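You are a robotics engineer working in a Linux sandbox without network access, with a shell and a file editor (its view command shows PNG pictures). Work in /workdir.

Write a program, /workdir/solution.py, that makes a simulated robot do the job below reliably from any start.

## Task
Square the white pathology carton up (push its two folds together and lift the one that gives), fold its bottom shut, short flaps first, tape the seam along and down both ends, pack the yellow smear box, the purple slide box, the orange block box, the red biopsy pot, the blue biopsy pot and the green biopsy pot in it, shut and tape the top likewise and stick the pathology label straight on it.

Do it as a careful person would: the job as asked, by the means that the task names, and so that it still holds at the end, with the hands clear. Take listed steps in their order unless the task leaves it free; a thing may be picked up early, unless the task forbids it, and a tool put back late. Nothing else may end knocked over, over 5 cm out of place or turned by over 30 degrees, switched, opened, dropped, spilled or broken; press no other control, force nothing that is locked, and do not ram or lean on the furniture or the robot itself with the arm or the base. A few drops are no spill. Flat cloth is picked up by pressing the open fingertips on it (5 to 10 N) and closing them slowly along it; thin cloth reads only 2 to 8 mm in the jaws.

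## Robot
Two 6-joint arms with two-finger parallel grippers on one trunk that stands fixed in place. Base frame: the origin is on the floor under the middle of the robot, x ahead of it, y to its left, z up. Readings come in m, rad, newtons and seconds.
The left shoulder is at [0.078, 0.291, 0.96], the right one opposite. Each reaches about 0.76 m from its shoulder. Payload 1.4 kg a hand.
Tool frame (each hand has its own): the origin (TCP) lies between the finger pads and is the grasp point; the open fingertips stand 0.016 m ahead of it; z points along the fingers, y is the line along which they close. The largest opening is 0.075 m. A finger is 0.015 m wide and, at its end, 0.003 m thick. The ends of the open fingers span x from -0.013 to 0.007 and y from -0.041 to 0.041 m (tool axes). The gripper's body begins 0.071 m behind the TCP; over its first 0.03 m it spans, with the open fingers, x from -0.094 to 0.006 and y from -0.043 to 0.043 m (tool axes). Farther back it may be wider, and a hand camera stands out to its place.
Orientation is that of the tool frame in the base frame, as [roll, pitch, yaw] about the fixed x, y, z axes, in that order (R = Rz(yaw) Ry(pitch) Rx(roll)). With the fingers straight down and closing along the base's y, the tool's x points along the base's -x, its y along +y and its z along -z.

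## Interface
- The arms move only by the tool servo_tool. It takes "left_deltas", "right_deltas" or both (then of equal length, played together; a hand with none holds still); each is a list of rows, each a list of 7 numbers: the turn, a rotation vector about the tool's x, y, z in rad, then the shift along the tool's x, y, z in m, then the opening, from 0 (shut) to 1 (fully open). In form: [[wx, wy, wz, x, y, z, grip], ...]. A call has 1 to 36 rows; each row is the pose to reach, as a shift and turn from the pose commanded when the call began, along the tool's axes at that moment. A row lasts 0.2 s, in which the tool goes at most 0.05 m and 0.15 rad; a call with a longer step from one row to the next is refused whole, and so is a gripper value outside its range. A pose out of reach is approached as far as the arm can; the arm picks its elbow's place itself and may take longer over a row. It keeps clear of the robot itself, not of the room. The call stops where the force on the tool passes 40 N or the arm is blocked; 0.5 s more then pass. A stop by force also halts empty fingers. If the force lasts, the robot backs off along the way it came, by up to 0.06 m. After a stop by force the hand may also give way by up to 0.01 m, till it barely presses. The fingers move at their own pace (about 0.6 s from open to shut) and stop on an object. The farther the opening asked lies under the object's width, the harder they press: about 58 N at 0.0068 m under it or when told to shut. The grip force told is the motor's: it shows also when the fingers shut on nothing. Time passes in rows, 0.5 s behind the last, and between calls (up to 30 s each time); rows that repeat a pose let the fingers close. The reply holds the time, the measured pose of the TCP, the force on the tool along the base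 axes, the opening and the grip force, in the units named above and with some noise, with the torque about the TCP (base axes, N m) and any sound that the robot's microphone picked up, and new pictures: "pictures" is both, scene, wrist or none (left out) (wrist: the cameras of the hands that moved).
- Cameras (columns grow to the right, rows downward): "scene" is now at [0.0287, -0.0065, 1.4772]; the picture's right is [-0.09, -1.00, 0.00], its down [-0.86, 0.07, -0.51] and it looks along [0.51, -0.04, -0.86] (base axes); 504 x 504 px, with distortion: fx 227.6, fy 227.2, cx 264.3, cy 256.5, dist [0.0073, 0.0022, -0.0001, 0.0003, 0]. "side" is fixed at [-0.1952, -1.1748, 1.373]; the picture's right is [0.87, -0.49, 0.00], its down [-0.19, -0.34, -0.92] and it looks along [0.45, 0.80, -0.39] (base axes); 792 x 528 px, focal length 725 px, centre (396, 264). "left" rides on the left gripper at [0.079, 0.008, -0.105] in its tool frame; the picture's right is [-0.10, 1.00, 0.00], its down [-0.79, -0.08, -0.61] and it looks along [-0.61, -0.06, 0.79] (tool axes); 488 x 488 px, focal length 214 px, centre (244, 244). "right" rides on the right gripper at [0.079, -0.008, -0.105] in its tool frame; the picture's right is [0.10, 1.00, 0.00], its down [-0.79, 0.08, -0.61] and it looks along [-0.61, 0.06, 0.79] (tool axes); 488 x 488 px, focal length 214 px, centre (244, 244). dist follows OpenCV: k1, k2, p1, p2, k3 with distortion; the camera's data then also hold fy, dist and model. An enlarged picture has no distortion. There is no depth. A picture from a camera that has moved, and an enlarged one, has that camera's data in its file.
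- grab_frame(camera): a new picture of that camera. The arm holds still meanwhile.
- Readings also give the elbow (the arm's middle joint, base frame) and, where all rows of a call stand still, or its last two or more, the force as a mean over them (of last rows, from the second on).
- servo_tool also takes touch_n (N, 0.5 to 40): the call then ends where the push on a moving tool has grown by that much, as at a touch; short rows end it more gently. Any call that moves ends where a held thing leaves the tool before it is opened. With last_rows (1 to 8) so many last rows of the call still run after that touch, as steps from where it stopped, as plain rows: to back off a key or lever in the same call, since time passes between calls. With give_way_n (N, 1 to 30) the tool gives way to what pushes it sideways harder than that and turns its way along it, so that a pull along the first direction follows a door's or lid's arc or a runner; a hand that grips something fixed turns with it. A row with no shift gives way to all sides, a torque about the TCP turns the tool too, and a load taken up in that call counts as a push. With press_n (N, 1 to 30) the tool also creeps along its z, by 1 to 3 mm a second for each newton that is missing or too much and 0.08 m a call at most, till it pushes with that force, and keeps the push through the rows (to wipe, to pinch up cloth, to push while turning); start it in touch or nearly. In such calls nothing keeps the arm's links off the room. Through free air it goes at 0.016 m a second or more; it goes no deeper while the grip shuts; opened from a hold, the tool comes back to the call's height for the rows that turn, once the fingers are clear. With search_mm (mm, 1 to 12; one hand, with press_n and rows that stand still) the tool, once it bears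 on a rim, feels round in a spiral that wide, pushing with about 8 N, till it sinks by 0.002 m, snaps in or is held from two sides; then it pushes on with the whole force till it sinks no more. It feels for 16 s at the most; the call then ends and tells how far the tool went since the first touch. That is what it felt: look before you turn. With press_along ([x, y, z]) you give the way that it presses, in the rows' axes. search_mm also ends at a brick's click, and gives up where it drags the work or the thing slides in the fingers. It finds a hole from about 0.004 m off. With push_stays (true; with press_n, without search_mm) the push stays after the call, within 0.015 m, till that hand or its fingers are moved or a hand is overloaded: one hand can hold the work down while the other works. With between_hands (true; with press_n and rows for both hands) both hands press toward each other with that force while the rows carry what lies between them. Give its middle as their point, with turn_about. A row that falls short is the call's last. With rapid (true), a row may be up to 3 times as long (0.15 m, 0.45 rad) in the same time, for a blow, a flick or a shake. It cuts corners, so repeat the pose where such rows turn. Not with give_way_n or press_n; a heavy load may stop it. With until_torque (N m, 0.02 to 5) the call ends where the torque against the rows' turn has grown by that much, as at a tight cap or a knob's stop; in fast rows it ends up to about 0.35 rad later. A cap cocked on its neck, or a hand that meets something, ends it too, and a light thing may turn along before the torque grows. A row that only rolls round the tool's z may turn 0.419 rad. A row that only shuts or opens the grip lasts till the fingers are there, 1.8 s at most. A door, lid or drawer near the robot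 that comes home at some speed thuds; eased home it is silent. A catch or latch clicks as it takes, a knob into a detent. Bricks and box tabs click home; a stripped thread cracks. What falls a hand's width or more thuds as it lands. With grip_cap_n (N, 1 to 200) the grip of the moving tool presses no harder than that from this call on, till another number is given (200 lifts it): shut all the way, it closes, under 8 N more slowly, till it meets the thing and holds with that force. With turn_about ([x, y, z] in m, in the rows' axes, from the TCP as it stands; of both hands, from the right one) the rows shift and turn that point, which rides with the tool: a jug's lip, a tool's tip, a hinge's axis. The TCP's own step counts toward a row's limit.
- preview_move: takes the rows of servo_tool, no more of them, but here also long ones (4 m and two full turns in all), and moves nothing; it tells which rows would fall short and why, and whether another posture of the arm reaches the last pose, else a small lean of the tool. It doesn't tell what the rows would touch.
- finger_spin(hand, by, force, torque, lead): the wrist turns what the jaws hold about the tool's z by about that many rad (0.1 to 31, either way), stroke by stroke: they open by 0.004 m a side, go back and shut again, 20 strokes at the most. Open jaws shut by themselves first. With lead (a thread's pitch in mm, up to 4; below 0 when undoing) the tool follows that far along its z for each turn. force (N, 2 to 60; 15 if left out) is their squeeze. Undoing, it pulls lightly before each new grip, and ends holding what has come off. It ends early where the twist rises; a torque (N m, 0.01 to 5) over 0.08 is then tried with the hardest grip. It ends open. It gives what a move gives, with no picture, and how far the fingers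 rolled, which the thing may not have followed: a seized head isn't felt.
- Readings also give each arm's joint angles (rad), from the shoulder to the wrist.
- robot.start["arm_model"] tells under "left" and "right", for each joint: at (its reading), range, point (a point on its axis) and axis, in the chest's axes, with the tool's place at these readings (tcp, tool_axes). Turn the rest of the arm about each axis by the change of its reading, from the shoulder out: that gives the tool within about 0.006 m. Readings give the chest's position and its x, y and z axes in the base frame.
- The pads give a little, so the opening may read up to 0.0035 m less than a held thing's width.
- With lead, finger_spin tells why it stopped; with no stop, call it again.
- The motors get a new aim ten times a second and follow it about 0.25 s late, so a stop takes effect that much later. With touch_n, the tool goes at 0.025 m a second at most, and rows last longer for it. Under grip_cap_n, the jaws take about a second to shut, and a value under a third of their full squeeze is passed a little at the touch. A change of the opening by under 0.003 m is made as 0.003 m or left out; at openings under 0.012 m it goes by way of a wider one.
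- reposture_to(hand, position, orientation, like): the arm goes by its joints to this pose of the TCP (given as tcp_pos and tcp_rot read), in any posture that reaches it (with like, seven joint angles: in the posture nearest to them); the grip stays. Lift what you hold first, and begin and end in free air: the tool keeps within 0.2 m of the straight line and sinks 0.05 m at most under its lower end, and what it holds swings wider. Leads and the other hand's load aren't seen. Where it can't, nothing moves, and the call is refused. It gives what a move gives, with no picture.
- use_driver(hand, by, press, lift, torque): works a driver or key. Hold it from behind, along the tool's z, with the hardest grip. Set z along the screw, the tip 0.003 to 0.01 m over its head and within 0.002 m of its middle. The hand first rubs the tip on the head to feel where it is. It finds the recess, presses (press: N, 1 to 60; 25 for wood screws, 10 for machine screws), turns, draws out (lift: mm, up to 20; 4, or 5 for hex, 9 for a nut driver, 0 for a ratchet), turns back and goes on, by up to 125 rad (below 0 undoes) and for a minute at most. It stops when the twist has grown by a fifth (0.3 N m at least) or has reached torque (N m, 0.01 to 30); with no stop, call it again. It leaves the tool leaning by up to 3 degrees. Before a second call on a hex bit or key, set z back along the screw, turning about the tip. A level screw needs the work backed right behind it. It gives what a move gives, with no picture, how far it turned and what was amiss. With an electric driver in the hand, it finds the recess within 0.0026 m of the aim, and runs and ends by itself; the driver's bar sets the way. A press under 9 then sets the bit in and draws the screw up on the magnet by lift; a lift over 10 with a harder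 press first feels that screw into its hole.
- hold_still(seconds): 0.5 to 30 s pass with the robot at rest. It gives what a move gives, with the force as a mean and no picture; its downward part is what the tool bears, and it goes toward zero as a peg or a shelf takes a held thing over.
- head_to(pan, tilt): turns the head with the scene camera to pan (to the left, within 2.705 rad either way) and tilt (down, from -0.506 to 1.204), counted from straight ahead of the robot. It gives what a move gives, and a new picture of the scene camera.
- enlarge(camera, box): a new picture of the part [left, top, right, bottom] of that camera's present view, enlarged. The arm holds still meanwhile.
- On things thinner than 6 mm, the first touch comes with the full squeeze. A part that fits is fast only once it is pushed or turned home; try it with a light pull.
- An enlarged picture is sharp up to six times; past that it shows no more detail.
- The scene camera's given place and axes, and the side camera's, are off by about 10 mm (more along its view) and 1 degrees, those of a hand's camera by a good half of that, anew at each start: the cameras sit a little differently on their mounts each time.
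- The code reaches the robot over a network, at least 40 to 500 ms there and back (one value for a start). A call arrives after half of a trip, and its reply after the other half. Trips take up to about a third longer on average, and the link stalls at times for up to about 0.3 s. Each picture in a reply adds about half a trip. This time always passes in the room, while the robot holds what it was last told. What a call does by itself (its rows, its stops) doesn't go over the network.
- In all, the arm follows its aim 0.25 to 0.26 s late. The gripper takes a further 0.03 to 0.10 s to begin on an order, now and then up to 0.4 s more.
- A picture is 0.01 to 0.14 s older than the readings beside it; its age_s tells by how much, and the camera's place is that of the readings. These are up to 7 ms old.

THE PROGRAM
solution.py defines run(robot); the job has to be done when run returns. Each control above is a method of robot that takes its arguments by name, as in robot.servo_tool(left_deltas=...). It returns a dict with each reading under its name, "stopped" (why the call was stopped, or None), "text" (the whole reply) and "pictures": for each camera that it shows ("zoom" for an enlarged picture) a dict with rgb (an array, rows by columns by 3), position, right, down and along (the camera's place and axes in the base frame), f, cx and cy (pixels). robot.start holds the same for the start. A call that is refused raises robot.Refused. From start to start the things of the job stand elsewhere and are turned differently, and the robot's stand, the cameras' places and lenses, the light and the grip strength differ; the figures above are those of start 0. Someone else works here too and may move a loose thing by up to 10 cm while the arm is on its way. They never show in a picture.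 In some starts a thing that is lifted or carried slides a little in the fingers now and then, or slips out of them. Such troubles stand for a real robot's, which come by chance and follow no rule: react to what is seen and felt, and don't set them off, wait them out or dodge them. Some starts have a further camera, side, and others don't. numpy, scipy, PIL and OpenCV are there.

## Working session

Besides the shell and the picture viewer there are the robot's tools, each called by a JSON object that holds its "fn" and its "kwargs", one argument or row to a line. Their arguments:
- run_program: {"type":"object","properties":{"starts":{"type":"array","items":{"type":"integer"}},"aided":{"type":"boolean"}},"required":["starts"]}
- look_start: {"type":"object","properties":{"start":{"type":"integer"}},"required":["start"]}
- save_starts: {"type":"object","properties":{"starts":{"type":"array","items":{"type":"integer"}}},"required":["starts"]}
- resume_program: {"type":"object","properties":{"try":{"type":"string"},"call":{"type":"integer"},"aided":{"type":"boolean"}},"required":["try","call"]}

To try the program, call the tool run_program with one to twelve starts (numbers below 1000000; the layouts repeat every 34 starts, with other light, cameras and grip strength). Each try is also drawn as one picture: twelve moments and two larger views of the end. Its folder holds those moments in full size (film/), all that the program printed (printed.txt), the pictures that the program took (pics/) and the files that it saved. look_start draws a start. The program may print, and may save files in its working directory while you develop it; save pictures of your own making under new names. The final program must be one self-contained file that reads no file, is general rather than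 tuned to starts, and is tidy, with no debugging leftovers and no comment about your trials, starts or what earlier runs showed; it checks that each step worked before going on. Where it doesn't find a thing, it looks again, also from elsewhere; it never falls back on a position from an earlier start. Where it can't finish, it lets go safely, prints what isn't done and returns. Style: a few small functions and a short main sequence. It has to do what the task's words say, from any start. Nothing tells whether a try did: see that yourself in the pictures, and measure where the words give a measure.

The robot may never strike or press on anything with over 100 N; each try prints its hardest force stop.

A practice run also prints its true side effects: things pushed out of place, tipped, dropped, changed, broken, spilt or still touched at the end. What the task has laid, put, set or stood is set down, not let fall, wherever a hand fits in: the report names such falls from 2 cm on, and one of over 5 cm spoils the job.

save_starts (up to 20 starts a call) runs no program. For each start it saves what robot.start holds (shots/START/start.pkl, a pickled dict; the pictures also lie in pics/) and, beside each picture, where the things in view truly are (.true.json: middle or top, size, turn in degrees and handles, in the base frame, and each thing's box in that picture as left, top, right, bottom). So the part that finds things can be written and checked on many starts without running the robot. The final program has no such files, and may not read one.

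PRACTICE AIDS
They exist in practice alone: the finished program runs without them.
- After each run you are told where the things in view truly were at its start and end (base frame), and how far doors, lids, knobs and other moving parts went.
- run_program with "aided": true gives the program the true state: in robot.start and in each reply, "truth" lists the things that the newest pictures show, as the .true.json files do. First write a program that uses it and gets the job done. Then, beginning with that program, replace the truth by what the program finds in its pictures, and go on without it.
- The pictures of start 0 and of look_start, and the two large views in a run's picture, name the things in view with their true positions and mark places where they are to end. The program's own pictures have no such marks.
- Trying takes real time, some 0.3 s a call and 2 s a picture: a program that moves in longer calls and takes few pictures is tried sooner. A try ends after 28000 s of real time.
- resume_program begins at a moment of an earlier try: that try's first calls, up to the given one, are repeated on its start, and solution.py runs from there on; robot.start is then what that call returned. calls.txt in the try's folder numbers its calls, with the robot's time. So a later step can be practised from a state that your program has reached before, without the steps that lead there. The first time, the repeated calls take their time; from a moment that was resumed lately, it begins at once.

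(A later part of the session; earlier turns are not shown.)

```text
truly, at the end (base frame, m): white pathology carton middle [0.444, 0.003, 0.792], turned 88.0 degrees; yellow smear box middle [0.479, 0.006, 0.756], turned 90.0 degrees; white pathology carton inside top [0.521, 0.001, 0.748], turned 88.0 degrees; purple slide box middle [0.553, 0.006, 0.76], turned 90.0 degrees; orange block box middle [0.486, 0.079, 0.764], turned 88.0 degrees; red biopsy pot middle [0.555, 0.068, 0.768], turned 136.0 degrees; blue biopsy pot middle [0.549, -0.059, 0.768], turned -34.0 degrees; green biopsy pot middle [0.487, -0.064, 0.768], turned -26.0 degrees; pathology label middle [0.489, -0.001, 0.845], turned -1.0 degrees; label feeder middle [0.518, -0.55, 0.777], turned -81.0 degrees
truly, parts that move: white pathology carton front bottom flap turns from 90 (shut) to 0 (open) degrees: 0 at the start, 0 to 90.3 on the way, 90 at the end; white pathology carton left bottom flap turns from 90 (shut) to 0 (open) degrees: 0 at the start, 0 to 148 on the way, 89.7 at the end; white pathology carton back bottom flap turns from 90 (shut) to 0 (open) degrees: 0 at the start, -15.2 to 90.3 on the way, 90 at the end; white pathology carton right bottom flap turns from 90 (shut) to 0 (open) degrees: -0 at the start, -0 to 146.8 on the way, 89.7 at the end; white pathology carton left wall turns from 90 (shut) to 0 (open) degrees: 2 at the start, 2 to 135 on the way, 88.9 at the end; white pathology carton back wall turns from 90 (shut) to 0 (open) degrees: 178 at the start, 45 to 178 on the way, 91.1 at the end; white pathology carton right wall turns from 90 (shut) to 0 (open) degrees: 2 at the start, 2 to 135 on the way, 88.9 at the end; white pathology carton left top flap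 turns from 90 (shut) to 0 (open) degrees: 0 at the start, -0.8 to 130 on the way, 89.9 at the end
   NOTE 459 tape ['the left forearm leant on something, up to 5 N']
   NOTE 460 tape ['the left forearm leant on something, up to 9 N']
   NOTE 461 tape ['the left forearm leant on something, up to 11 N']

start 101: the program ran to its end; ended at 1599 s after 1036 calls; force stops 0; side effects: none; picture: runs/111_start101/film.png
truly, at the start (base frame, m): white pathology carton middle [0.54, 0.073, 0.742], turned -123.0 degrees; yellow smear box middle [0.452, 0.49, 0.755], turned -91.0 degrees; white pathology carton inside top [0.503, 0.097, 0.818], turned -123.0 degrees; purple slide box middle [0.622, 0.482, 0.759], turned -90.0 degrees; orange block box middle [0.537, 0.486, 0.761], turned -97.0 degrees; red biopsy pot middle [0.617, 0.387, 0.765], turned -93.0 degrees; blue biopsy pot middle [0.533, 0.391, 0.765], turned -93.0 degrees; green biopsy pot middle [0.448, 0.395, 0.765], turned -93.0 degrees; pathology label middle [0.469, -0.428, 0.815], turned -120.0 degrees; white pathology carton right bottom flap middle [0.367, -0.035, 0.744], turned to -0.0 degrees (shut 90.0, open 0.0); white pathology carton back bottom flap middle [0.383, -0.004, 0.751], turned to 0.0 degrees (shut 90.0, open 0.0); white pathology carton back wall middle [0.458, -0.053, 0.751], turned to 178.0 degrees (shut 90.0, open 0.0); white pathology carton front bottom flap middle [0.466, 0.121, 0.742], turned to 0.0 degrees (shut 90.0, open 0.0); white pathology carton left bottom flap middle [0.488, 0.149, 0.748], turned to 0.0 degrees (shut 90.0, open 0.0); white pathology carton back top flap middle [0.532, -0.101, 0.751], turned to 0.0 degrees (shut 90.0, open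 0.0); specimen tray middle [0.535, 0.446, 0.746], turned -93.0 degrees
truly, at the end (base frame, m): white pathology carton middle [0.49, -0.092, 0.866], turned -38.0 degrees; yellow smear box middle [0.452, 0.49, 0.755], turned -91.0 degrees; white pathology carton inside top [0.537, -0.032, 0.911], turned -38.0 degrees; purple slide box middle [0.622, 0.482, 0.759], turned -90.0 degrees; orange block box middle [0.537, 0.486, 0.761], turned -97.0 degrees; red biopsy pot middle [0.617, 0.387, 0.765], turned -93.0 degrees; blue biopsy pot middle [0.533, 0.391, 0.765], turned -93.0 degrees; green biopsy pot middle [0.448, 0.395, 0.765], turned -93.0 degrees; pathology label middle [0.469, -0.428, 0.815], turned -120.0 degrees; label feeder middle [0.492, -0.441, 0.777], turned -120.0 degrees; red tape gun middle [0.359, -0.267, 0.769], turned -69.0 degrees; specimen tray middle [0.535, 0.446, 0.746], turned -93.0 degrees
truly, parts that move: white pathology carton right bottom flap turns from 90 (shut) to 0 (open) degrees: -0 at the start, -0 to 148.1 on the way, 90 at the end; white pathology carton back bottom flap turns from 90 (shut) to 0 (open) degrees: 0 at the start, -26.9 to 90.4 on the way, 90.3 at the end; white pathology carton back wall turns from 90 (shut) to 0 (open) degrees: 178 at the start, 45 to 178 on the way, 90.9 at the end; white pathology carton front bottom flap turns from 90 (shut) to 0 (open) degrees: 0 at the start, -0.3 to 90.4 on the way, 90.3 at the end; white pathology carton left bottom flap turns from 90 (shut) to 0 (open) degrees: 0 at the start, 0 to 147.6 on the way, 90 at the end; white pathology carton back top flap turns from 90 (shut) to 0 (open) degrees: 0 at the start, 0 to 2 on the way, 0.6 at the end; white pathology carton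 left wall turns from 90 (shut) to 0 (open) degrees: 2 at the start, 2 to 135 on the way, 89.1 at the end; white pathology carton left top flap turns from 90 (shut) to 0 (open) degrees: 0 at the start, 0 to 0 on the way, 0 at the end
by 0.125 m and 0.332 rad)', 'the left forearm leant on something, up to 4 N']
   NOTE 832 tape ['right hand out of reach, approached as far as the arm can: row 1 (row 1: the arm would meet the other arm; short by 0.088 m and 0.297 rad)', 'the left forearm leant on something, up to 4 N']
   NOTE 833 tape ['right hand out of reach, approached as far as the arm can: row 1 (row 1: the arm would meet the other arm; short by 0.108 m and 0.192 rad)', 'the left forearm leant on something, up to 4 N']
   RETRY 833 tape tape:1856 tape_dow:1819 track:398 call:34 call:317 row 1 steps farther than a row can; nothing moved
   NOTE 834 tape ['the left forearm leant on something, up to 8 N']
   NOTE 835 tape ['the left forearm leant on something, up to 8 N']
   NOTE 903 tape ['right hand out of reach, approached as far as the arm can: row 3 (row 3: the arm is stretched; short by 0.016 m and 0.0 rad)']
   NOTE 940 tape ['right hand out of reach, approached as far as the arm can: row 2 (row 2: the arm would meet the other arm; short by 0.014 m and 0.035 rad)']
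   NOTE 941 tape ['right hand out of reach, approached as far as the arm can: row 1 (row 1: the arm would meet the other arm; short by 0.072 m and 0.175 rad)']
   NOTE 942 tape ['right hand out of reach, approached as far as the arm can: row 1 (row 1: the arm would meet the other arm; short by 0.144 m and 0.314 rad)']
   NOTE 943 tape ['right hand out of reach, approached as far as the arm can: row 1 (row 1: the arm would meet the other arm; short by 0.124 m and 0.349 rad)']
   NOTE 944 tape ['right hand out of reach, approached as far as the arm can: row 1 (row 1: the arm would meet the other arm; short by 0.078 m and 0.297 rad)']
   NOTE 945 tape ['right hand out of reach, approached as far as the arm can: row 1 (row 1: the arm would meet the other arm; short by 0.108 m and 0.227 rad)']
   RETRY 945 tape tape:1856 tape_dow:1819 track:398 call:34 call:317 row 1 steps farther than a row can; nothing moved
   NOTE 946 tape ['the left forearm leant on something, up to 4 N']
   NOTE 1015 tape ['right hand out of reach, approached as far as the arm can: row 4 (row 4: the arm is stretched; short by 0.016 m and 0.017 rad)']
   RETRY 1016 tape tape:1853 tape_up:1780 settle:389 a hand is held up
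   NOTE 1020 tape ['right hand out of reach, approached as far as the arm can: row 3 (row 3: the arm is stretched; short by 0.013 m and 0.017 rad)']
FAIL tape persist:2102 tape:1853 tape_up:1780 settle:389 a hand is held up call 1034

start 89: the program ran to its end; ended at 1117 s after 661 calls; force stops 0; side effects: lab smears broken; picture: runs/111_start89/film.png
truly, at the start (base frame, m): white pathology carton middle [0.508, -0.013, 0.742], turned -108.0 degrees; yellow smear box middle [0.614, 0.377, 0.755], turned 122.0 degrees; white pathology carton inside top [0.465, 0.001, 0.818], turned -108.0 degrees; purple slide box middle [0.467, 0.292, 0.759], turned 123.0 degrees; orange block box middle [0.54, 0.334, 0.761], turned 116.0 degrees; red biopsy pot middle [0.419, 0.374, 0.765], turned 120.0 degrees; blue biopsy pot middle [0.492, 0.417, 0.765], turned 120.0 degrees; green biopsy pot middle [0.566, 0.459, 0.765], turned 120.0 degrees; pathology label middle [0.462, -0.538, 0.815], turned -91.0 degrees; white pathology carton back bottom flap middle [0.377, -0.129, 0.751], turned to 0.0 degrees (shut 90.0, open 0.0); white pathology carton right bottom flap middle [0.37, -0.163, 0.744], turned to -0.0 degrees (shut 90.0, open 0.0); white pathology carton front bottom flap middle [0.423, 0.014, 0.742], turned to 0.0 degrees (shut 90.0, open 0.0); white pathology carton left bottom flap middle [0.438, 0.046, 0.748], turned to 0.0 degrees (shut 90.0, open 0.0); white pathology carton back wall middle [0.462, -0.156, 0.751], turned to 178.0 degrees (shut 90.0, open 0.0); white pathology carton left wall middle [0.518, 0.02, 0.748], turned to 2.0 degrees (shut 90.0, open 0.0); white pathology carton back top flap middle [0.546, -0.183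, 0.751], turned to 0.0 degrees (shut 90.0, open 0.0)
truly, at the end (base frame, m): white pathology carton middle [0.513, 0.027, 0.792], turned -79.0 degrees; yellow smear box middle [0.614, 0.385, 0.755], turned 122.0 degrees; white pathology carton inside top [0.437, 0.012, 0.748], turned -79.0 degrees; purple slide box middle [0.467, 0.292, 0.759], turned 123.0 degrees; orange block box middle [0.54, 0.334, 0.761], turned 116.0 degrees; red biopsy pot middle [0.419, 0.374, 0.765], turned 120.0 degrees; blue biopsy pot middle [0.493, 0.417, 0.765], turned 120.0 degrees; green biopsy pot middle [0.566, 0.459, 0.765], turned 120.0 degrees; pathology label middle [0.462, -0.538, 0.815], turned -91.0 degrees; label feeder middle [0.488, -0.539, 0.777], turned -91.0 degrees; specimen tray middle [0.52, 0.369, 0.746], turned 120.0 degrees; red tape gun middle [0.436, -0.273, 0.769], turned -59.0 degrees
truly, parts that move: white pathology carton back bottom flap turns from 90 (shut) to 0 (open) degrees: 0 at the start, -12.5 to 90.3 on the way, 90.3 at the end; white pathology carton right bottom flap turns from 90 (shut) to 0 (open) degrees: -0 at the start, -0 to 142.5 on the way, 90 at the end; white pathology carton front bottom flap turns from 90 (shut) to 0 (open) degrees: 0 at the start, 0 to 90.3 on the way, 90.2 at the end; white pathology carton left bottom flap turns from 90 (shut) to 0 (open) degrees: 0 at the start, 0 to 148.2 on the way, 89.9 at the end; white pathology carton back wall turns from 90 (shut) to 0 (open) degrees: 178 at the start, 45 to 178 on the way, 90.9 at the end; white pathology carton left wall turns from 90 (shut) to 0 (open) degrees: 2 at the start, 2 to 135 on the way, 89.1 at the end; white pathology carton back top flap turns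 from 90 (shut) to 0 (open) degrees: 0 at the start, 0 to 1.3 on the way, 1.2 at the end; white pathology carton left top flap turns from 90 (shut) to 0 (open) degrees: 0 at the start, 0 to 0 on the way, -0 at the end
   NOTE 432 tape ['the left forearm leant on something, up to 7 N']
   NOTE 433 tape ['the left forearm leant on something, up to 13 N']
   NOTE 528 yellow ['stopped in row 5 (left hand): the held thing left the tool; the commanded pose is now the measured one']
   RETRY 528 yellow pack:1977 take_ite:1934 stopped in row 5 (left hand): the held thing left the tool; 
   SOUND 544 yellow crack
   RETRY 559 yellow pack:1977 take_ite:1925 grip_ite:1906 the fingers do not get down beside the yellow smear box
   RETRY 582 yellow pack:1977 take_ite:1925 grip_ite:1906 the fingers do not get down beside the yellow smear box
   RETRY 605 yellow pack:1977 take_ite:1925 grip_ite:1906 the fingers do not get down beside the yellow smear box
   RETRY 628 yellow pack:1977 take_ite:1925 grip_ite:1906 the fingers do not get down beside the yellow smear box
   RETRY 651 yellow pack:1977 take_ite:1925 grip_ite:1906 the fingers do not get down beside the yellow smear box
FAIL yellow persist:2102 pack:1977 take_ite:1925 grip_ite:1906 the fingers do not get down beside the yellow smear box call 661

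start 96: the program ran to its end; ended at 2429 s after 1423 calls; force stops 1, the hardest at 40 N; side effects: none; picture: runs/111_start96/film.png
truly, at the start (base frame, m): white pathology carton middle [0.457, 0.053, 0.742], turned -84.0 degrees; yellow smear box middle [0.582, 0.41, 0.755], turned 136.0 degrees; white pathology carton inside top [0.413, 0.049, 0.818], turned -84.0 degrees; purple slide box middle [0.459, 0.292, 0.759], turned 137.0 degrees; orange block box middle [0.521, 0.351, 0.761], turned 130.0 degrees; red biopsy pot middle [0.394, 0.361, 0.765], turned 134.0 degrees; blue biopsy pot middle [0.455, 0.42, 0.765], turned 134.0 degrees; green biopsy pot middle [0.516, 0.478, 0.765], turned 134.0 degrees; pathology label middle [0.466, -0.449, 0.815], turned -107.0 degrees; white pathology carton front bottom flap middle [0.369, 0.044, 0.742], turned to 0.0 degrees (shut 90.0, open 0.0); white pathology carton back bottom flap middle [0.384, -0.105, 0.751], turned to 0.0 degrees (shut 90.0, open 0.0); white pathology carton left bottom flap middle [0.369, 0.079, 0.748], turned to 0.0 degrees (shut 90.0, open 0.0); specimen tray middle [0.493, 0.38, 0.746], turned 134.0 degrees; white pathology carton right bottom flap middle [0.392, -0.14, 0.744], turned to -0.0 degrees (shut 90.0, open 0.0); white pathology carton back wall middle [0.472, -0.096, 0.751], turned to 178.0 degrees (shut 90.0, open 0.0); white pathology carton left wall middle [0.454, 0.088, 0.748], turned to 2.0 degrees (shut 90.0, open 0.0)
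truly, at the end (base frame, m): white pathology carton middle [0.432, 0.012, 0.792], turned 89.0 degrees; yellow smear box middle [0.474, 0.008, 0.756], turned -89.0 degrees; white pathology carton inside top [0.509, 0.011, 0.748], turned 89.0 degrees; purple slide box middle [0.542, 0.016, 0.76], turned -90.0 degrees; orange block box middle [0.479, 0.081, 0.764], turned -88.0 degrees; red biopsy pot middle [0.549, 0.099, 0.768], turned -80.0 degrees; blue biopsy pot middle [0.542, -0.057, 0.768], turned 108.0 degrees; green biopsy pot middle [0.474, -0.053, 0.768], turned 102.0 degrees; pathology label middle [0.474, 0.012, 0.845], turned 0.0 degrees; label feeder middle [0.49, -0.456, 0.777], turned -107.0 degrees; specimen tray middle [0.493, 0.38, 0.746], turned 134.0 degrees
truly, parts that move: white pathology carton front bottom flap turns from 90 (shut) to 0 (open) degrees: 0 at the start, 0 to 90.3 on the way, 90 at the end; white pathology carton back bottom flap turns from 90 (shut) to 0 (open) degrees: 0 at the start, -15.3 to 90.3 on the way, 90 at the end; white pathology carton left bottom flap turns from 90 (shut) to 0 (open) degrees: 0 at the start, 0 to 148.6 on the way, 89.7 at the end; white pathology carton right bottom flap turns from 90 (shut) to 0 (open) degrees: -0 at the start, -0 to 138.1 on the way, 89.7 at the end; white pathology carton back wall turns from 90 (shut) to 0 (open) degrees: 178 at the start, 45 to 178 on the way, 91.1 at the end; white pathology carton left wall turns from 90 (shut) to 0 (open) degrees: 2 at the start, 2 to 101.1 on the way, 88.9 at the end; white pathology carton right wall turns from 90 (shut) to 0 (open) degrees: 2 at the start, 2 to 135 on the way, 88.9 at the end; white pathology carton left top flap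 turns from 90 (shut) to 0 (open) degrees: 0 at the start, -1.9 to 130 on the way, 89.9 at the end
   NOTE 241 square ['stopped in row 3 (left hand): the force on the tool passed its limit at 40 N (the readings are from after the stop); the commanded pose is now the measured one']
   RETRY 241 square square_u:1323 lift_fol:1306 <genexpr:1306 gives:1301 stopped in row 3 (left hand): the force on the tool passed i
   RETRY 312 square square_u:1323 lift_fol:1311 the carton does not open
   RETRY 353 square square_u:1323 lift_fol:1311 the carton does not open
   RETRY 393 square square_u:1323 lift_fol:1311 the carton does not open
   NOTE 785 tape ['the left forearm leant on something, up to 8 N']
   NOTE 786 tape ['the left forearm leant on something, up to 10 N']

start 93: the program ran to its end; ended at 1681 s after 1087 calls; force stops 0; side effects: none; picture: runs/111_start93/film.png
truly, at the start (base frame, m): yellow smear box middle [0.424, 0.428, 0.755], turned -86.0 degrees; white pathology carton inside top [0.536, 0.141, 0.818], turned -123.0 degrees; purple slide box middle [0.594, 0.434, 0.759], turned -85.0 degrees; orange block box middle [0.509, 0.431, 0.761], turned -92.0 degrees; red biopsy pot middle [0.598, 0.339, 0.765], turned -88.0 degrees; blue biopsy pot middle [0.513, 0.336, 0.765], turned -88.0 degrees; green biopsy pot middle [0.428, 0.333, 0.765], turned -88.0 degrees; pathology label middle [0.552, -0.393, 0.815], turned -114.0 degrees; white pathology carton right bottom flap middle [0.4, 0.009, 0.744], turned to -0.0 degrees (shut 90.0, open 0.0); white pathology carton back bottom flap middle [0.416, 0.041, 0.751], turned to 0.0 degrees (shut 90.0, open 0.0); specimen tray middle [0.511, 0.391, 0.746], turned -88.0 degrees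; white pathology carton right wall middle [0.471, -0.038, 0.744], turned to 2.0 degrees (shut 90.0, open 0.0); white pathology carton back wall middle [0.491, -0.008, 0.751], turned to 178.0 degrees (shut 90.0, open 0.0); white pathology carton left bottom flap middle [0.522, 0.193, 0.748], turned to 0.0 degrees (shut 90.0, open 0.0); white pathology carton front bottom flap middle [0.499, 0.166, 0.742], turned to 0.0 degrees (shut 90.0, open 0.0); white pathology carton right top flap middle [0.542, -0.085, 0.744], turned to -0.0 degrees (shut 90.0, open 0.0)
truly, at the end (base frame, m): white pathology carton middle [0.433, 0.007, 0.792], turned 88.0 degrees; yellow smear box middle [0.47, 0.012, 0.756], turned -93.0 degrees; white pathology carton inside top [0.509, 0.005, 0.748], turned 88.0 degrees; purple slide box middle [0.539, 0.0, 0.761], turned -92.0 degrees; orange block box middle [0.484, 0.083, 0.764], turned -94.0 degrees; red biopsy pot middle [0.54, 0.065, 0.768], turned 69.0 degrees; blue biopsy pot middle [0.538, -0.061, 0.768], turned -89.0 degrees; green biopsy pot middle [0.479, -0.063, 0.768], turned -116.0 degrees; pathology label middle [0.48, 0.004, 0.845], turned -1.0 degrees; specimen tray middle [0.511, 0.391, 0.746], turned -88.0 degrees; label feeder middle [0.576, -0.404, 0.777], turned -114.0 degrees
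truly, parts that move: white pathology carton right bottom flap turns from 90 (shut) to 0 (open) degrees: -0 at the start, -0.3 to 142.5 on the way, 89.7 at the end; white pathology carton back bottom flap turns from 90 (shut) to 0 (open) degrees: 0 at the start, -20.7 to 90.3 on the way, 90 at the end; white pathology carton right wall turns from 90 (shut) to 0 (open) degrees: 2 at the start, 2 to 135 on the way, 88.8 at the end; white pathology carton back wall turns from 90 (shut) to 0 (open) degrees: 178 at the start, 45 to 178 on the way, 91.2 at the end; white pathology carton left bottom flap turns from 90 (shut) to 0 (open) degrees: 0 at the start, 0 to 147.2 on the way, 89.7 at the end; white pathology carton front bottom flap turns from 90 (shut) to 0 (open) degrees: 0 at the start, -0.4 to 90.3 on the way, 90 at the end; white pathology carton right top flap turns from 90 (shut) to 0 (open) degrees: -0 at the start, -4.7 to 130 on the way, 89.9 at the end; white pathology carton back top flap turns from 90 (shut) to 0 (open) degrees: 0 at the start, -0.1 to 90.3 on the way, 90.2 at the end
   NOTE 460 tape ['the left forearm leant on something, up to 4 N']
   NOTE 461 tape ['the left forearm leant on something, up to 7 N']
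   NOTE 462 tape ['the left forearm leant on something, up to 16 N']

start 87: the program ran to its end; ended at 1911 s after 1155 calls; force stops 0; side effects: none; picture: runs/111_start87/film.png
truly, at the start (base frame, m): white pathology carton middle [0.349, 0.121, 0.742], turned -107.0 degrees; yellow smear box middle [0.321, 0.368, 0.755], turned -2.0 degrees; white pathology carton inside top [0.306, 0.135, 0.818], turned -107.0 degrees; purple slide box middle [0.334, 0.538, 0.759], turned -1.0 degrees; orange block box middle [0.328, 0.453, 0.761], turned -8.0 degrees; red biopsy pot middle [0.429, 0.53, 0.765], turned -4.0 degrees; blue biopsy pot middle [0.422, 0.446, 0.765], turned -4.0 degrees; green biopsy pot middle [0.416, 0.361, 0.765], turned -4.0 degrees; pathology label middle [0.309, -0.401, 0.815], turned -117.0 degrees; white pathology carton back wall middle [0.304, -0.022, 0.751], turned to 178.0 degrees (shut 90.0, open 0.0); white pathology carton back bottom flap middle [0.219, 0.005, 0.751], turned to 0.0 degrees (shut 90.0, open 0.0); specimen tray middle [0.368, 0.45, 0.746], turned -4.0 degrees; white pathology carton back top flap middle [0.389, -0.048, 0.751], turned to 0.0 degrees (shut 90.0, open 0.0); white pathology carton front bottom flap middle [0.264, 0.148, 0.742], turned to 0.0 degrees (shut 90.0, open 0.0); white pathology carton left wall middle [0.359, 0.155, 0.748], turned to 2.0 degrees (shut 90.0, open 0.0); white pathology carton left bottom flap middle [0.278, 0.18, 0.748], turned to 0.0 degrees (shut 90.0, open 0.0)
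truly, at the end (base frame, m): white pathology carton middle [0.346, -0.004, 0.792], turned 102.0 degrees; yellow smear box middle [0.387, -0.002, 0.757], turned 96.0 degrees; white pathology carton inside top [0.422, 0.012, 0.748], turned 102.0 degrees; purple slide box middle [0.451, 0.016, 0.761], turned 103.0 degrees; orange block box middle [0.389, 0.07, 0.764], turned 96.0 degrees; red biopsy pot middle [0.446, 0.085, 0.768], turned 15.0 degrees; blue biopsy pot middle [0.474, -0.044, 0.767], turned -67.0 degrees; green biopsy pot middle [0.414, -0.078, 0.768], turned 10.0 degrees; pathology label middle [0.309, -0.401, 0.815], turned -117.0 degrees; label feeder middle [0.332, -0.413, 0.777], turned -117.0 degrees; specimen tray middle [0.368, 0.45, 0.746], turned -4.0 degrees; red tape gun middle [0.418, -0.252, 0.769], turned -56.0 degrees; pink patient top middle [0.607, -0.453, 0.784], its own corners (two of the hem, then the upper outer ends) [[0.616, -0.547, 0.744], [0.588, -0.443, 0.742], [0.736, -0.534, 0.752], [0.548, -0.522, 0.741]], the middle of its top edge [0.64, -0.343, 0.744], 12% lying open
truly, parts that move: white pathology carton back wall turns from 90 (shut) to 0 (open) degrees: 178 at the start, 45 to 178 on the way, 91.3 at the end; white pathology carton back bottom flap turns from 90 (shut) to 0 (open) degrees: 0 at the start, -12.4 to 90.3 on the way, 90.1 at the end; white pathology carton back top flap turns from 90 (shut) to 0 (open) degrees: 0 at the start, -0.6 to 1.2 on the way, 0.7 at the end; white pathology carton front bottom flap turns from 90 (shut) to 0 (open) degrees: 0 at the start, -0.1 to 90.3 on the way, 90.1 at the end; white pathology carton left wall turns from 90 (shut) to 0 (open) degrees: 2 at the start,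 2 to 135 on the way, 88.7 at the end; white pathology carton left bottom flap turns from 90 (shut) to 0 (open) degrees: 0 at the start, 0 to 146.3 on the way, 89.8 at the end; white pathology carton front top flap turns from 90 (shut) to 0 (open) degrees: 0 at the start, -6.1 to 4.7 on the way, 1.1 at the end; white pathology carton left top flap turns from 90 (shut) to 0 (open) degrees: 0 at the start, -7.1 to 0 on the way, -1.3 at the end
   NOTE 151 square ["right hand out of reach, approached as far as the arm can: row 7 (row 7: the arm would meet the robot's body; short by 0.014 m and 0.052 rad)"]
   NOTE 575 tape ['the left forearm leant on something, up to 9 N']
   NOTE 576 tape ['the left forearm leant on something, up to 11 N']
   RETRY 939 green pack:1980 the green biopsy pot is not in the carton
   RETRY 983 green pack:1977 take_ite:1925 grip_ite:1902 approach:1199 find_ite:1140 locate:957 the green biopsy pot is not seen
   RETRY 1023 green pack:1977 take_ite:1925 grip_ite:1902 approach:1199 find_ite:1140 locate:957 the green biopsy pot is not seen
   RETRY 1063 green pack:1977 take_ite:1925 grip_ite:1902 approach:1199 find_ite:1140 locate:957 the green biopsy pot is not seen
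   RETRY 1103 green pack:1977 take_ite:1925 grip_ite:1902 approach:1199 find_ite:1140 locate:957 the green biopsy pot is not seen
   RETRY 1143 green pack:1977 take_ite:1925 grip_ite:1902 approach:1199 find_ite:1140 locate:957 the green biopsy pot is not seen
FAIL green persist:2102 pack:1977 take_ite:1925 grip_ite:1902 approach:1199 find_ite:1140 locate:957 the green biopsy pot is not seen call 1155

start 88: the program ran to its end; ended at 2416 s after 1494 calls; force stops 0; side effects: none; picture: runs/111_start88/film.png
truly, at the start (base frame, m): white pathology carton middle [0.36, 0.17, 0.742], turned -90.0 degrees; yellow smear box middle [0.254, 0.549, 0.755], turned -93.0 degrees; white pathology carton inside top [0.315, 0.17, 0.818], turned -90.0 degrees; purple slide box middle [0.423, 0.533, 0.759], turned -92.0 degrees; orange block box middle [0.339, 0.541, 0.761], turned -99.0 degrees; red biopsy pot middle [0.414, 0.438, 0.765], turned -95.0 degrees; blue biopsy pot middle [0.33, 0.446, 0.765], turned -95.0 degrees; green biopsy pot middle [0.245, 0.454, 0.765], turned -95.0 degrees; pathology label middle [0.364, -0.34, 0.815], turned -90.0 degrees; white pathology carton back bottom flap middle [0.271, 0.02, 0.751], turned to 0.0 degrees (shut 90.0, open 0.0); white pathology carton back wall middle [0.36, 0.02, 0.751], turned to 178.0 degrees (shut 90.0, open 0.0); specimen tray middle [0.335, 0.501, 0.746], turned -95.0 degrees; white pathology carton front bottom flap middle [0.271, 0.17, 0.742], turned to 0.0 degrees (shut 90.0, open 0.0); white pathology carton left bottom flap middle [0.275, 0.205, 0.748], turned to 0.0 degrees (shut 90.0, open 0.0); white pathology carton back top flap middle [0.449, 0.02, 0.751], turned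 to 0.0 degrees (shut 90.0, open 0.0); white pathology carton left wall middle [0.36, 0.205, 0.748], turned to 2.0 degrees (shut 90.0, open 0.0)
truly, at the end (base frame, m): white pathology carton middle [0.414, 0.018, 0.792], turned 99.0 degrees; yellow smear box middle [0.449, 0.028, 0.756], turned -78.0 degrees; white pathology carton inside top [0.49, 0.03, 0.748], turned 99.0 degrees; purple slide box middle [0.515, 0.039, 0.761], turned -79.0 degrees; orange block box middle [0.445, 0.101, 0.764], turned -82.0 degrees; red biopsy pot middle [0.51, 0.103, 0.768], turned 59.0 degrees; blue biopsy pot middle [0.534, -0.03, 0.768], turned 103.0 degrees; green biopsy pot middle [0.463, -0.033, 0.768], turned 90.0 degrees; pathology label middle [0.455, 0.025, 0.845], turned 9.0 degrees; specimen tray middle [0.335, 0.501, 0.746], turned -95.0 degrees; label feeder middle [0.39, -0.34, 0.777], turned -90.0 degrees; pink patient top middle [0.607, -0.403, 0.784], its own corners (two of the hem, then the upper outer ends) [[0.616, -0.497, 0.744], [0.588, -0.393, 0.742], [0.736, -0.484, 0.752], [0.548, -0.472, 0.741]], the middle of its top edge [0.64, -0.293, 0.744], 12% lying open
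truly, parts that move: white pathology carton back bottom flap turns from 90 (shut) to 0 (open) degrees: 0 at the start, -24.7 to 90.3 on the way, 89.9 at the end; white pathology carton back wall turns from 90 (shut) to 0 (open) degrees: 178 at the start, 45 to 178 on the way, 90.1 at the end; white pathology carton front bottom flap turns from 90 (shut) to 0 (open) degrees: 0 at the start, -0.1 to 90.3 on the way, 90 at the end; white pathology carton left bottom flap turns from 90 (shut) to 0 (open) degrees: 0 at the start, 0 to 148.1 on the way, 89.7 at the end; white pathology carton back top flap turns from 90 (shut) to 0 (open) degrees: 0 at the start, -0.3 to 90.3 on the way, 90.3 at the end; white pathology carton left wall turns from 90 (shut) to 0 (open) degrees: 2 at the start, 2 to 135 on the way, 89.9 at the end; white pathology carton left top flap turns from 90 (shut) to 0 (open) degrees: 0 at the start, -1.4 to 130 on the way, 90 at the end; white pathology carton front top flap turns from 90 (shut) to 0 (open) degrees: 0 at the start, -13.1 to 90.3 on the way, 90.2 at the end
   NOTE 240 square ['stopped in row 3 (right hand): the arm was blocked; the commanded pose is now the measured one']
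   RETRY 240 square square_u:1323 lift_fol:1306 <genexpr:1306 gives:1301 stopped in row 3 (right hand): the arm was blocked; the comm
   NOTE 305 stand ['left hand out of reach, approached as far as the arm can: row 5 (row 5: joint 4 at its end (1 is at the shoulder); short by 0.013 m and 0.052 rad)']
   RETRY 305 stand overturn:1352 carry:1390 approach:1195 call:34 call:317 row 1 steps farther than a row can; nothing moved
   RETRY 346 stand stand_up:1402 overturn:1360 the carton has not turned over
   NOTE 361 stand ['left hand out of reach, approached as far as the arm can: row 4 (row 4: joint 4 at its end (1 is at the shoulder); short by 0.01 m and 0.0 rad)']
   RETRY 361 stand overturn:1352 carry:1390 approach:1195 call:34 call:317 row 1 steps farther than a row can; nothing moved
   NOTE 362 stand ['left hand out of reach, approached as far as the arm can: row 1 (row 1: joint 4 at its end (1 is at the shoulder); short by 0.006 m and 0.017 rad)']
   RETRY 401 stand stand_up:1402 overturn:1360 the carton has not turned over
   NOTE 674 tape ['the left forearm leant on something, up to 9 N']
   NOTE 675 tape ['the left forearm leant on something, up to 13 N']
   NOTE 1086 longs2 ['stopped in row 8 (left hand): the held thing left the tool; the commanded pose is now the measured one']
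   RETRY 1113 longs2 fold_lon:1560 the long flaps do not stay down
   RETRY 1366 rub rub_labe:2062 approach:1192 find_stu:1121 locate:957 the stuck label is not seen
   RETRY 1389 rub rub_labe:2062 approach:1192 find_stu:1121 locate:957 the stuck label is not seen
   RETRY 1412 rub rub_labe:2062 approach:1192 find_stu:1121 locate:957 the stuck label is not seen
   RETRY 1435 rub rub_labe:2062 approach:1192 find_stu:1121 locate:957 the stuck label is not seen
   RETRY 1458 rub rub_labe:2062 approach:1192 find_stu:1121 locate:957 the stuck label is not seen
   RETRY 1481 rub rub_labe:2062 approach:1192 find_stu:1121 locate:957 the stuck label is not seen
FAIL rub persist:2102 rub_labe:2062 approach:1192 find_stu:1121 locate:957 the stuck label is not seen call 1492

start 71: the program ran to its end; ended at 1666 s after 1098 calls; force stops 0; side effects: none; picture: runs/111_start71/film.png
truly, at the start (base frame, m): white pathology carton middle [0.448, 0.057, 0.742], turned -98.0 degrees; yellow smear box middle [0.36, 0.284, 0.755], turned -15.0 degrees; white pathology carton inside top [0.404, 0.064, 0.818], turned -98.0 degrees; purple slide box middle [0.41, 0.447, 0.759], turned -14.0 degrees; orange block box middle [0.385, 0.366, 0.761], turned -21.0 degrees; red biopsy pot middle [0.5, 0.419, 0.765], turned -17.0 degrees; blue biopsy pot middle [0.476, 0.338, 0.765], turned -17.0 degrees; green biopsy pot middle [0.451, 0.257, 0.765], turned -17.0 degrees; pathology label middle [0.495, -0.456, 0.815], turned -106.0 degrees; white pathology carton back bottom flap middle [0.338, -0.078, 0.751], turned to 0.0 degrees (shut 90.0, open 0.0); white pathology carton right bottom flap middle [0.337, -0.113, 0.744], turned to -0.0 degrees (shut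 90.0, open 0.0); white pathology carton front bottom flap middle [0.36, 0.07, 0.742], turned to 0.0 degrees (shut 90.0, open 0.0); white pathology carton back wall middle [0.426, -0.091, 0.751], turned to 178.0 degrees (shut 90.0, open 0.0); white pathology carton left bottom flap middle [0.369, 0.104, 0.748], turned to 0.0 degrees (shut 90.0, open 0.0); white pathology carton left wall middle [0.453, 0.092, 0.748], turned to 2.0 degrees (shut 90.0, open 0.0); specimen tray middle [0.423, 0.354, 0.746], turned -17.0 degrees
truly, at the end (base frame, m): white pathology carton middle [0.437, 0.02, 0.792], turned 90.0 degrees; yellow smear box middle [0.474, 0.017, 0.756], turned 90.0 degrees; white pathology carton inside top [0.513, 0.02, 0.748], turned 90.0 degrees; purple slide box middle [0.542, 0.027, 0.76], turned 89.0 degrees; orange block box middle [0.48, 0.091, 0.764], turned 88.0 degrees; red biopsy pot middle [0.551, 0.09, 0.768], turned 136.0 degrees; blue biopsy pot middle [0.543, -0.044, 0.768], turned -14.0 degrees; green biopsy pot middle [0.479, -0.048, 0.768], turned -28.0 degrees; pathology label middle [0.489, 0.017, 0.845], turned 0.0 degrees; label feeder middle [0.52, -0.464, 0.777], turned -106.0 degrees; specimen tray middle [0.423, 0.354, 0.746], turned -17.0 degrees; red tape gun middle [0.469, -0.281, 0.769], turned 3.0 degrees
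truly, parts that move: white pathology carton back bottom flap turns from 90 (shut) to 0 (open) degrees: 0 at the start, -13.9 to 90.3 on the way, 90 at the end; white pathology carton right bottom flap turns from 90 (shut) to 0 (open) degrees: -0 at the start, -0.1 to 140.1 on the way, 89.7 at the end; white pathology carton front bottom flap turns from 90 (shut) to 0 (open) degrees: 0 at the start, -1.3 to 90.3 on the way, 90 at the end; white pathology carton back wall turns from 90 (shut) to 0 (open) degrees: 178 at the start, 45 to 178 on the way, 91.1 at the end; white pathology carton left bottom flap turns from 90 (shut) to 0 (open) degrees: 0 at the start, 0 to 148.6 on the way, 89.7 at the end; white pathology carton left wall turns from 90 (shut) to 0 (open) degrees: 2 at the start, 2 to 135 on the way, 88.9 at the end; white pathology carton back top flap turns from 90 (shut) to 0 (open) degrees: 0 at the start, -0.5 to 90.3 on the way, 90.2 at the end; white pathology carton left top flap turns from 90 (shut) to 0 (open) degrees: 0 at the start, -2.1 to 130 on the way, 89.9 at the end
   NOTE 419 tape ['the left forearm leant on something, up to 8 N']
   NOTE 420 tape ['the left forearm leant on something, up to 11 N']
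   NOTE 508 yellow ['stopped in row 7 (left hand): the held thing left the tool; the commanded pose is now the measured one']
   RETRY 508 yellow pack:1977 take_ite:1934 stopped in row 7 (left hand): the held thing left the tool; 
   NOTE 597 orange ['stopped in row 6 (left hand): the held thing left the tool; the commanded pose is now the measured one']
   RETRY 597 orange pack:1978 put_item:1949 approach:1195 stopped in row 6 (left hand): the held thing left the tool;

start 99: the program ran to its end; ended at 2383 s after 1481 calls; force stops 0; side effects: none; picture: runs/111_start99/film.png
truly, at the start (base frame, m): white pathology carton middle [0.418, -0.034, 0.742], turned -77.0 degrees; yellow smear box middle [0.347, 0.215, 0.755], turned 24.0 degrees; white pathology carton inside top [0.375, -0.044, 0.818], turned -77.0 degrees; purple slide box middle [0.283, 0.373, 0.759], turned 25.0 degrees; orange block box middle [0.315, 0.294, 0.761], turned 18.0 degrees; red biopsy pot middle [0.371, 0.408, 0.765], turned 22.0 degrees; blue biopsy pot middle [0.403, 0.33, 0.765], turned 22.0 degrees; green biopsy pot middle [0.435, 0.251, 0.765], turned 22.0 degrees; pathology label middle [0.34, -0.571, 0.815], turned -72.0 degrees; specimen tray middle [0.352, 0.309, 0.746], turned 22.0 degrees; white pathology carton left bottom flap middle [0.328, -0.019, 0.748], turned to 0.0 degrees (shut 90.0, open 0.0); white pathology carton front bottom flap middle [0.332, -0.054, 0.742], turned to 0.0 degrees (shut 90.0, open 0.0); white pathology carton left wall middle [0.41, 0.0, 0.748], turned to 2.0 degrees (shut 90.0, open 0.0); white pathology carton back bottom flap middle [0.366, -0.2, 0.751], turned to 0.0 degrees (shut 90.0, open 0.0); white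 pathology carton back wall middle [0.453, -0.18, 0.751], turned to 178.0 degrees (shut 90.0, open 0.0); white pathology carton left top flap middle [0.493, 0.02, 0.748], turned to 0.0 degrees (shut 90.0, open 0.0)
truly, at the end (base frame, m): white pathology carton middle [0.43, 0.02, 0.792], turned 88.0 degrees; yellow smear box middle [0.466, 0.019, 0.758], turned 90.0 degrees; white pathology carton inside top [0.507, 0.018, 0.748], turned 88.0 degrees; purple slide box middle [0.539, 0.022, 0.76], turned 89.0 degrees; orange block box middle [0.471, 0.092, 0.764], turned 91.0 degrees; red biopsy pot middle [0.543, 0.086, 0.768], turned 170.0 degrees; blue biopsy pot middle [0.537, -0.047, 0.768], turned 13.0 degrees; green biopsy pot middle [0.474, -0.043, 0.768], turned 15.0 degrees; pathology label middle [0.476, 0.015, 0.845], turned -1.0 degrees; label feeder middle [0.365, -0.564, 0.777], turned -72.0 degrees; red tape gun middle [0.382, -0.381, 0.769], turned -6.0 degrees; specimen tray middle [0.352, 0.309, 0.746], turned 22.0 degrees; disinfectant spray trigger middle [0.63, 0.73, 0.979], turned to -0.0 degrees (shut 0.0, open 22.0); sponge middle [0.64, 0.62, 0.82]; pink patient top middle [0.607, -0.603, 0.784], its own corners (two of the hem, then the upper outer ends) [[0.616, -0.697, 0.744], [0.588, -0.593, 0.742], [0.736, -0.684, 0.752], [0.548, -0.672, 0.741]], the middle of its top edge [0.64, -0.493, 0.744], 12% lying open; disinfectant spray middle [0.63, 0.767, 0.917], turned 0.0 degrees
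truly, parts that move: white pathology carton left bottom flap turns from 90 (shut) to 0 (open) degrees: 0 at the start, 0 to 147.4 on the way, 89.7 at the end; white pathology carton front bottom flap turns from 90 (shut) to 0 (open) degrees: 0 at the start, -1.3 to 90.3 on the way, 90 at the end; white pathology carton left wall turns from 90 (shut) to 0 (open) degrees: 2 at the start, 2 to 135 on the way, 89.5 at the end; white pathology carton back bottom flap turns from 90 (shut) to 0 (open) degrees: 0 at the start, -9.8 to 90.3 on the way, 90 at the end; white pathology carton back wall turns from 90 (shut) to 0 (open) degrees: 178 at the start, 45 to 178 on the way, 90.5 at the end; white pathology carton left top flap turns from 90 (shut) to 0 (open) degrees: 0 at the start, -0.3 to 130 on the way, 89.9 at the end; white pathology carton front top flap turns from 90 (shut) to 0 (open) degrees: 0 at the start, -7.8 to 90.3 on the way, 90.2 at the end; disinfectant spray trigger turns from 0 (shut) to 22 (open) degrees: -0 at the start, -0 to -0 on the way, -0 at the end
   RETRY 179 square square_u:1323 lift_fol:1311 the carton does not open
   NOTE 386 longs ['stopped in row 34 (left hand): the held thing left the tool; the commanded pose is now the measured one']
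   NOTE 413 longs ['stopped in row 10 (left hand): the held thing left the tool; the commanded pose is now the measured one']
   RETRY 420 longs fold_lon:1560 the long flaps do not stay down
   RETRY 585 tipover overturn:1352 carry:1632 carry_cl:1613 the carton is not between the hands
   RETRY 626 tipover tip_over:1639 overturn:1360 the carton has not turned over
   RETRY 653 tipover overturn:1352 carry:1632 carry_cl:1613 the carton is not between the hands
   RETRY 694 tipover tip_over:1639 overturn:1360 the carton has not turned over
   RETRY 722 tipover overturn:1352 carry:1633 carry_cl:1613 the carton is not between the hands
   RETRY 768 tipover tip_over:1639 overturn:1360 the carton has not turned over
   RETRY 796 tipover overturn:1352 carry:1632 carry_cl:1613 the carton is not between the hands
   RETRY 836 tipover tip_over:1639 overturn:1360 the carton has not turned over
   RETRY 864 tipover overturn:1352 carry:1633 carry_cl:1613 the carton is not between the hands
   NOTE 1204 longs2 ['stopped in row 32 (left hand): the held thing left the tool; the commanded pose is now the measured one']
   RETRY 1230 longs2 fold_lon:1560 the long flaps do not stay down

start 69: the program ran to its end; ended at 1893 s after 1231 calls; force stops 0; side effects: lab label is still touched; picture: runs/111_start69/film.png
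truly, at the start (base frame, m): white pathology carton middle [0.445, 0.088, 0.742], turned -6.0 degrees; yellow smear box middle [0.59, 0.422, 0.755], turned 119.0 degrees; white pathology carton inside top [0.44, 0.043, 0.818], turned -6.0 degrees; purple slide box middle [0.438, 0.346, 0.759], turned 120.0 degrees; orange block box middle [0.514, 0.384, 0.761], turned 113.0 degrees; red biopsy pot middle [0.396, 0.43, 0.765], turned 117.0 degrees; blue biopsy pot middle [0.472, 0.468, 0.765], turned 117.0 degrees; green biopsy pot middle [0.548, 0.506, 0.765], turned 117.0 degrees; pathology label middle [0.49, -0.444, 0.815], turned -85.0 degrees; white pathology carton left bottom flap middle [0.401, 0.007, 0.748], turned to 0.0 degrees (shut 90.0, open 0.0); white pathology carton front bottom flap middle [0.436, -0.001, 0.742], turned to 0.0 degrees (shut 90.0, open 0.0); white pathology carton left wall middle [0.41, 0.091, 0.748], turned to 2.0 degrees (shut 90.0, open 0.0); white pathology carton left top flap middle [0.418, 0.176, 0.748], turned to 0.0 degrees (shut 90.0, open 0.0); white pathology carton front top flap middle [0.454, 0.176, 0.742], turned to 0.0 degrees (shut 90.0, open 0.0); white pathology carton back bottom flap middle [0.585, -0.016, 0.751], turned to 0.0 degrees (shut 90.0, open 0.0); specimen tray middle [0.496, 0.419, 0.746], turned 117.0 degrees
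truly, at the end (base frame, m): white pathology carton middle [0.414, -0.015, 0.792], turned 97.0 degrees; yellow smear box middle [0.455, -0.004, 0.756], turned 98.0 degrees; white pathology carton inside top [0.49, -0.005, 0.748], turned 97.0 degrees; purple slide box middle [0.526, -0.003, 0.762], turned -81.0 degrees; orange block box middle [0.452, 0.068, 0.764], turned -83.0 degrees; red biopsy pot middle [0.521, 0.062, 0.768], turned -87.0 degrees; blue biopsy pot middle [0.529, -0.063, 0.768], turned 107.0 degrees; green biopsy pot middle [0.464, -0.064, 0.768], turned -51.0 degrees; pathology label middle [0.252, -0.592, 0.944], turned -95.0 degrees; label feeder middle [0.516, -0.442, 0.777], turned -85.0 degrees; specimen tray middle [0.496, 0.419, 0.746], turned 117.0 degrees
truly, parts that move: white pathology carton left bottom flap turns from 90 (shut) to 0 (open) degrees: 0 at the start, 0 to 148.9 on the way, 89.7 at the end; white pathology carton front bottom flap turns from 90 (shut) to 0 (open) degrees: 0 at the start, 0 to 90.3 on the way, 90 at the end; white pathology carton left wall turns from 90 (shut) to 0 (open) degrees: 2 at the start, 2 to 135 on the way, 89 at the end; white pathology carton left top flap turns from 90 (shut) to 0 (open) degrees: 0 at the start, -2.4 to 130 on the way, 90 at the end; white pathology carton front top flap turns from 90 (shut) to 0 (open) degrees: 0 at the start, -11.9 to 90.3 on the way, 90.2 at the end; white pathology carton back bottom flap turns from 90 (shut) to 0 (open) degrees: 0 at the start, -22.1 to 90.3 on the way, 90 at the end; white pathology carton back top flap turns from 90 (shut) to 0 (open) degrees: 0 at the start, -0.7 to 90.3 on the way, 90.3 at the end; white pathology carton back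 wall turns from 90 (shut) to 0 (open) degrees: 178 at the start, 45 to 178 on the way, 91 at the end
   RETRY 1111 rub rub_labe:2062 approach:1192 find_stu:1121 locate:957 the stuck label is not seen
   RETRY 1133 rub rub_labe:2062 approach:1192 find_stu:1121 locate:957 the stuck label is not seen
   RETRY 1155 rub rub_labe:2062 approach:1192 find_stu:1121 locate:957 the stuck label is not seen
   RETRY 1177 rub rub_labe:2062 approach:1192 find_stu:1121 locate:957 the stuck label is not seen
   RETRY 1199 rub rub_labe:2062 approach:1192 find_stu:1121 locate:957 the stuck label is not seen
   RETRY 1221 rub rub_labe:2062 approach:1192 find_stu:1121 locate:957 the stuck label is not seen
FAIL rub persist:2102 rub_labe:2062 approach:1192 find_stu:1121 locate:957 the stuck label is not seen call 1231
```

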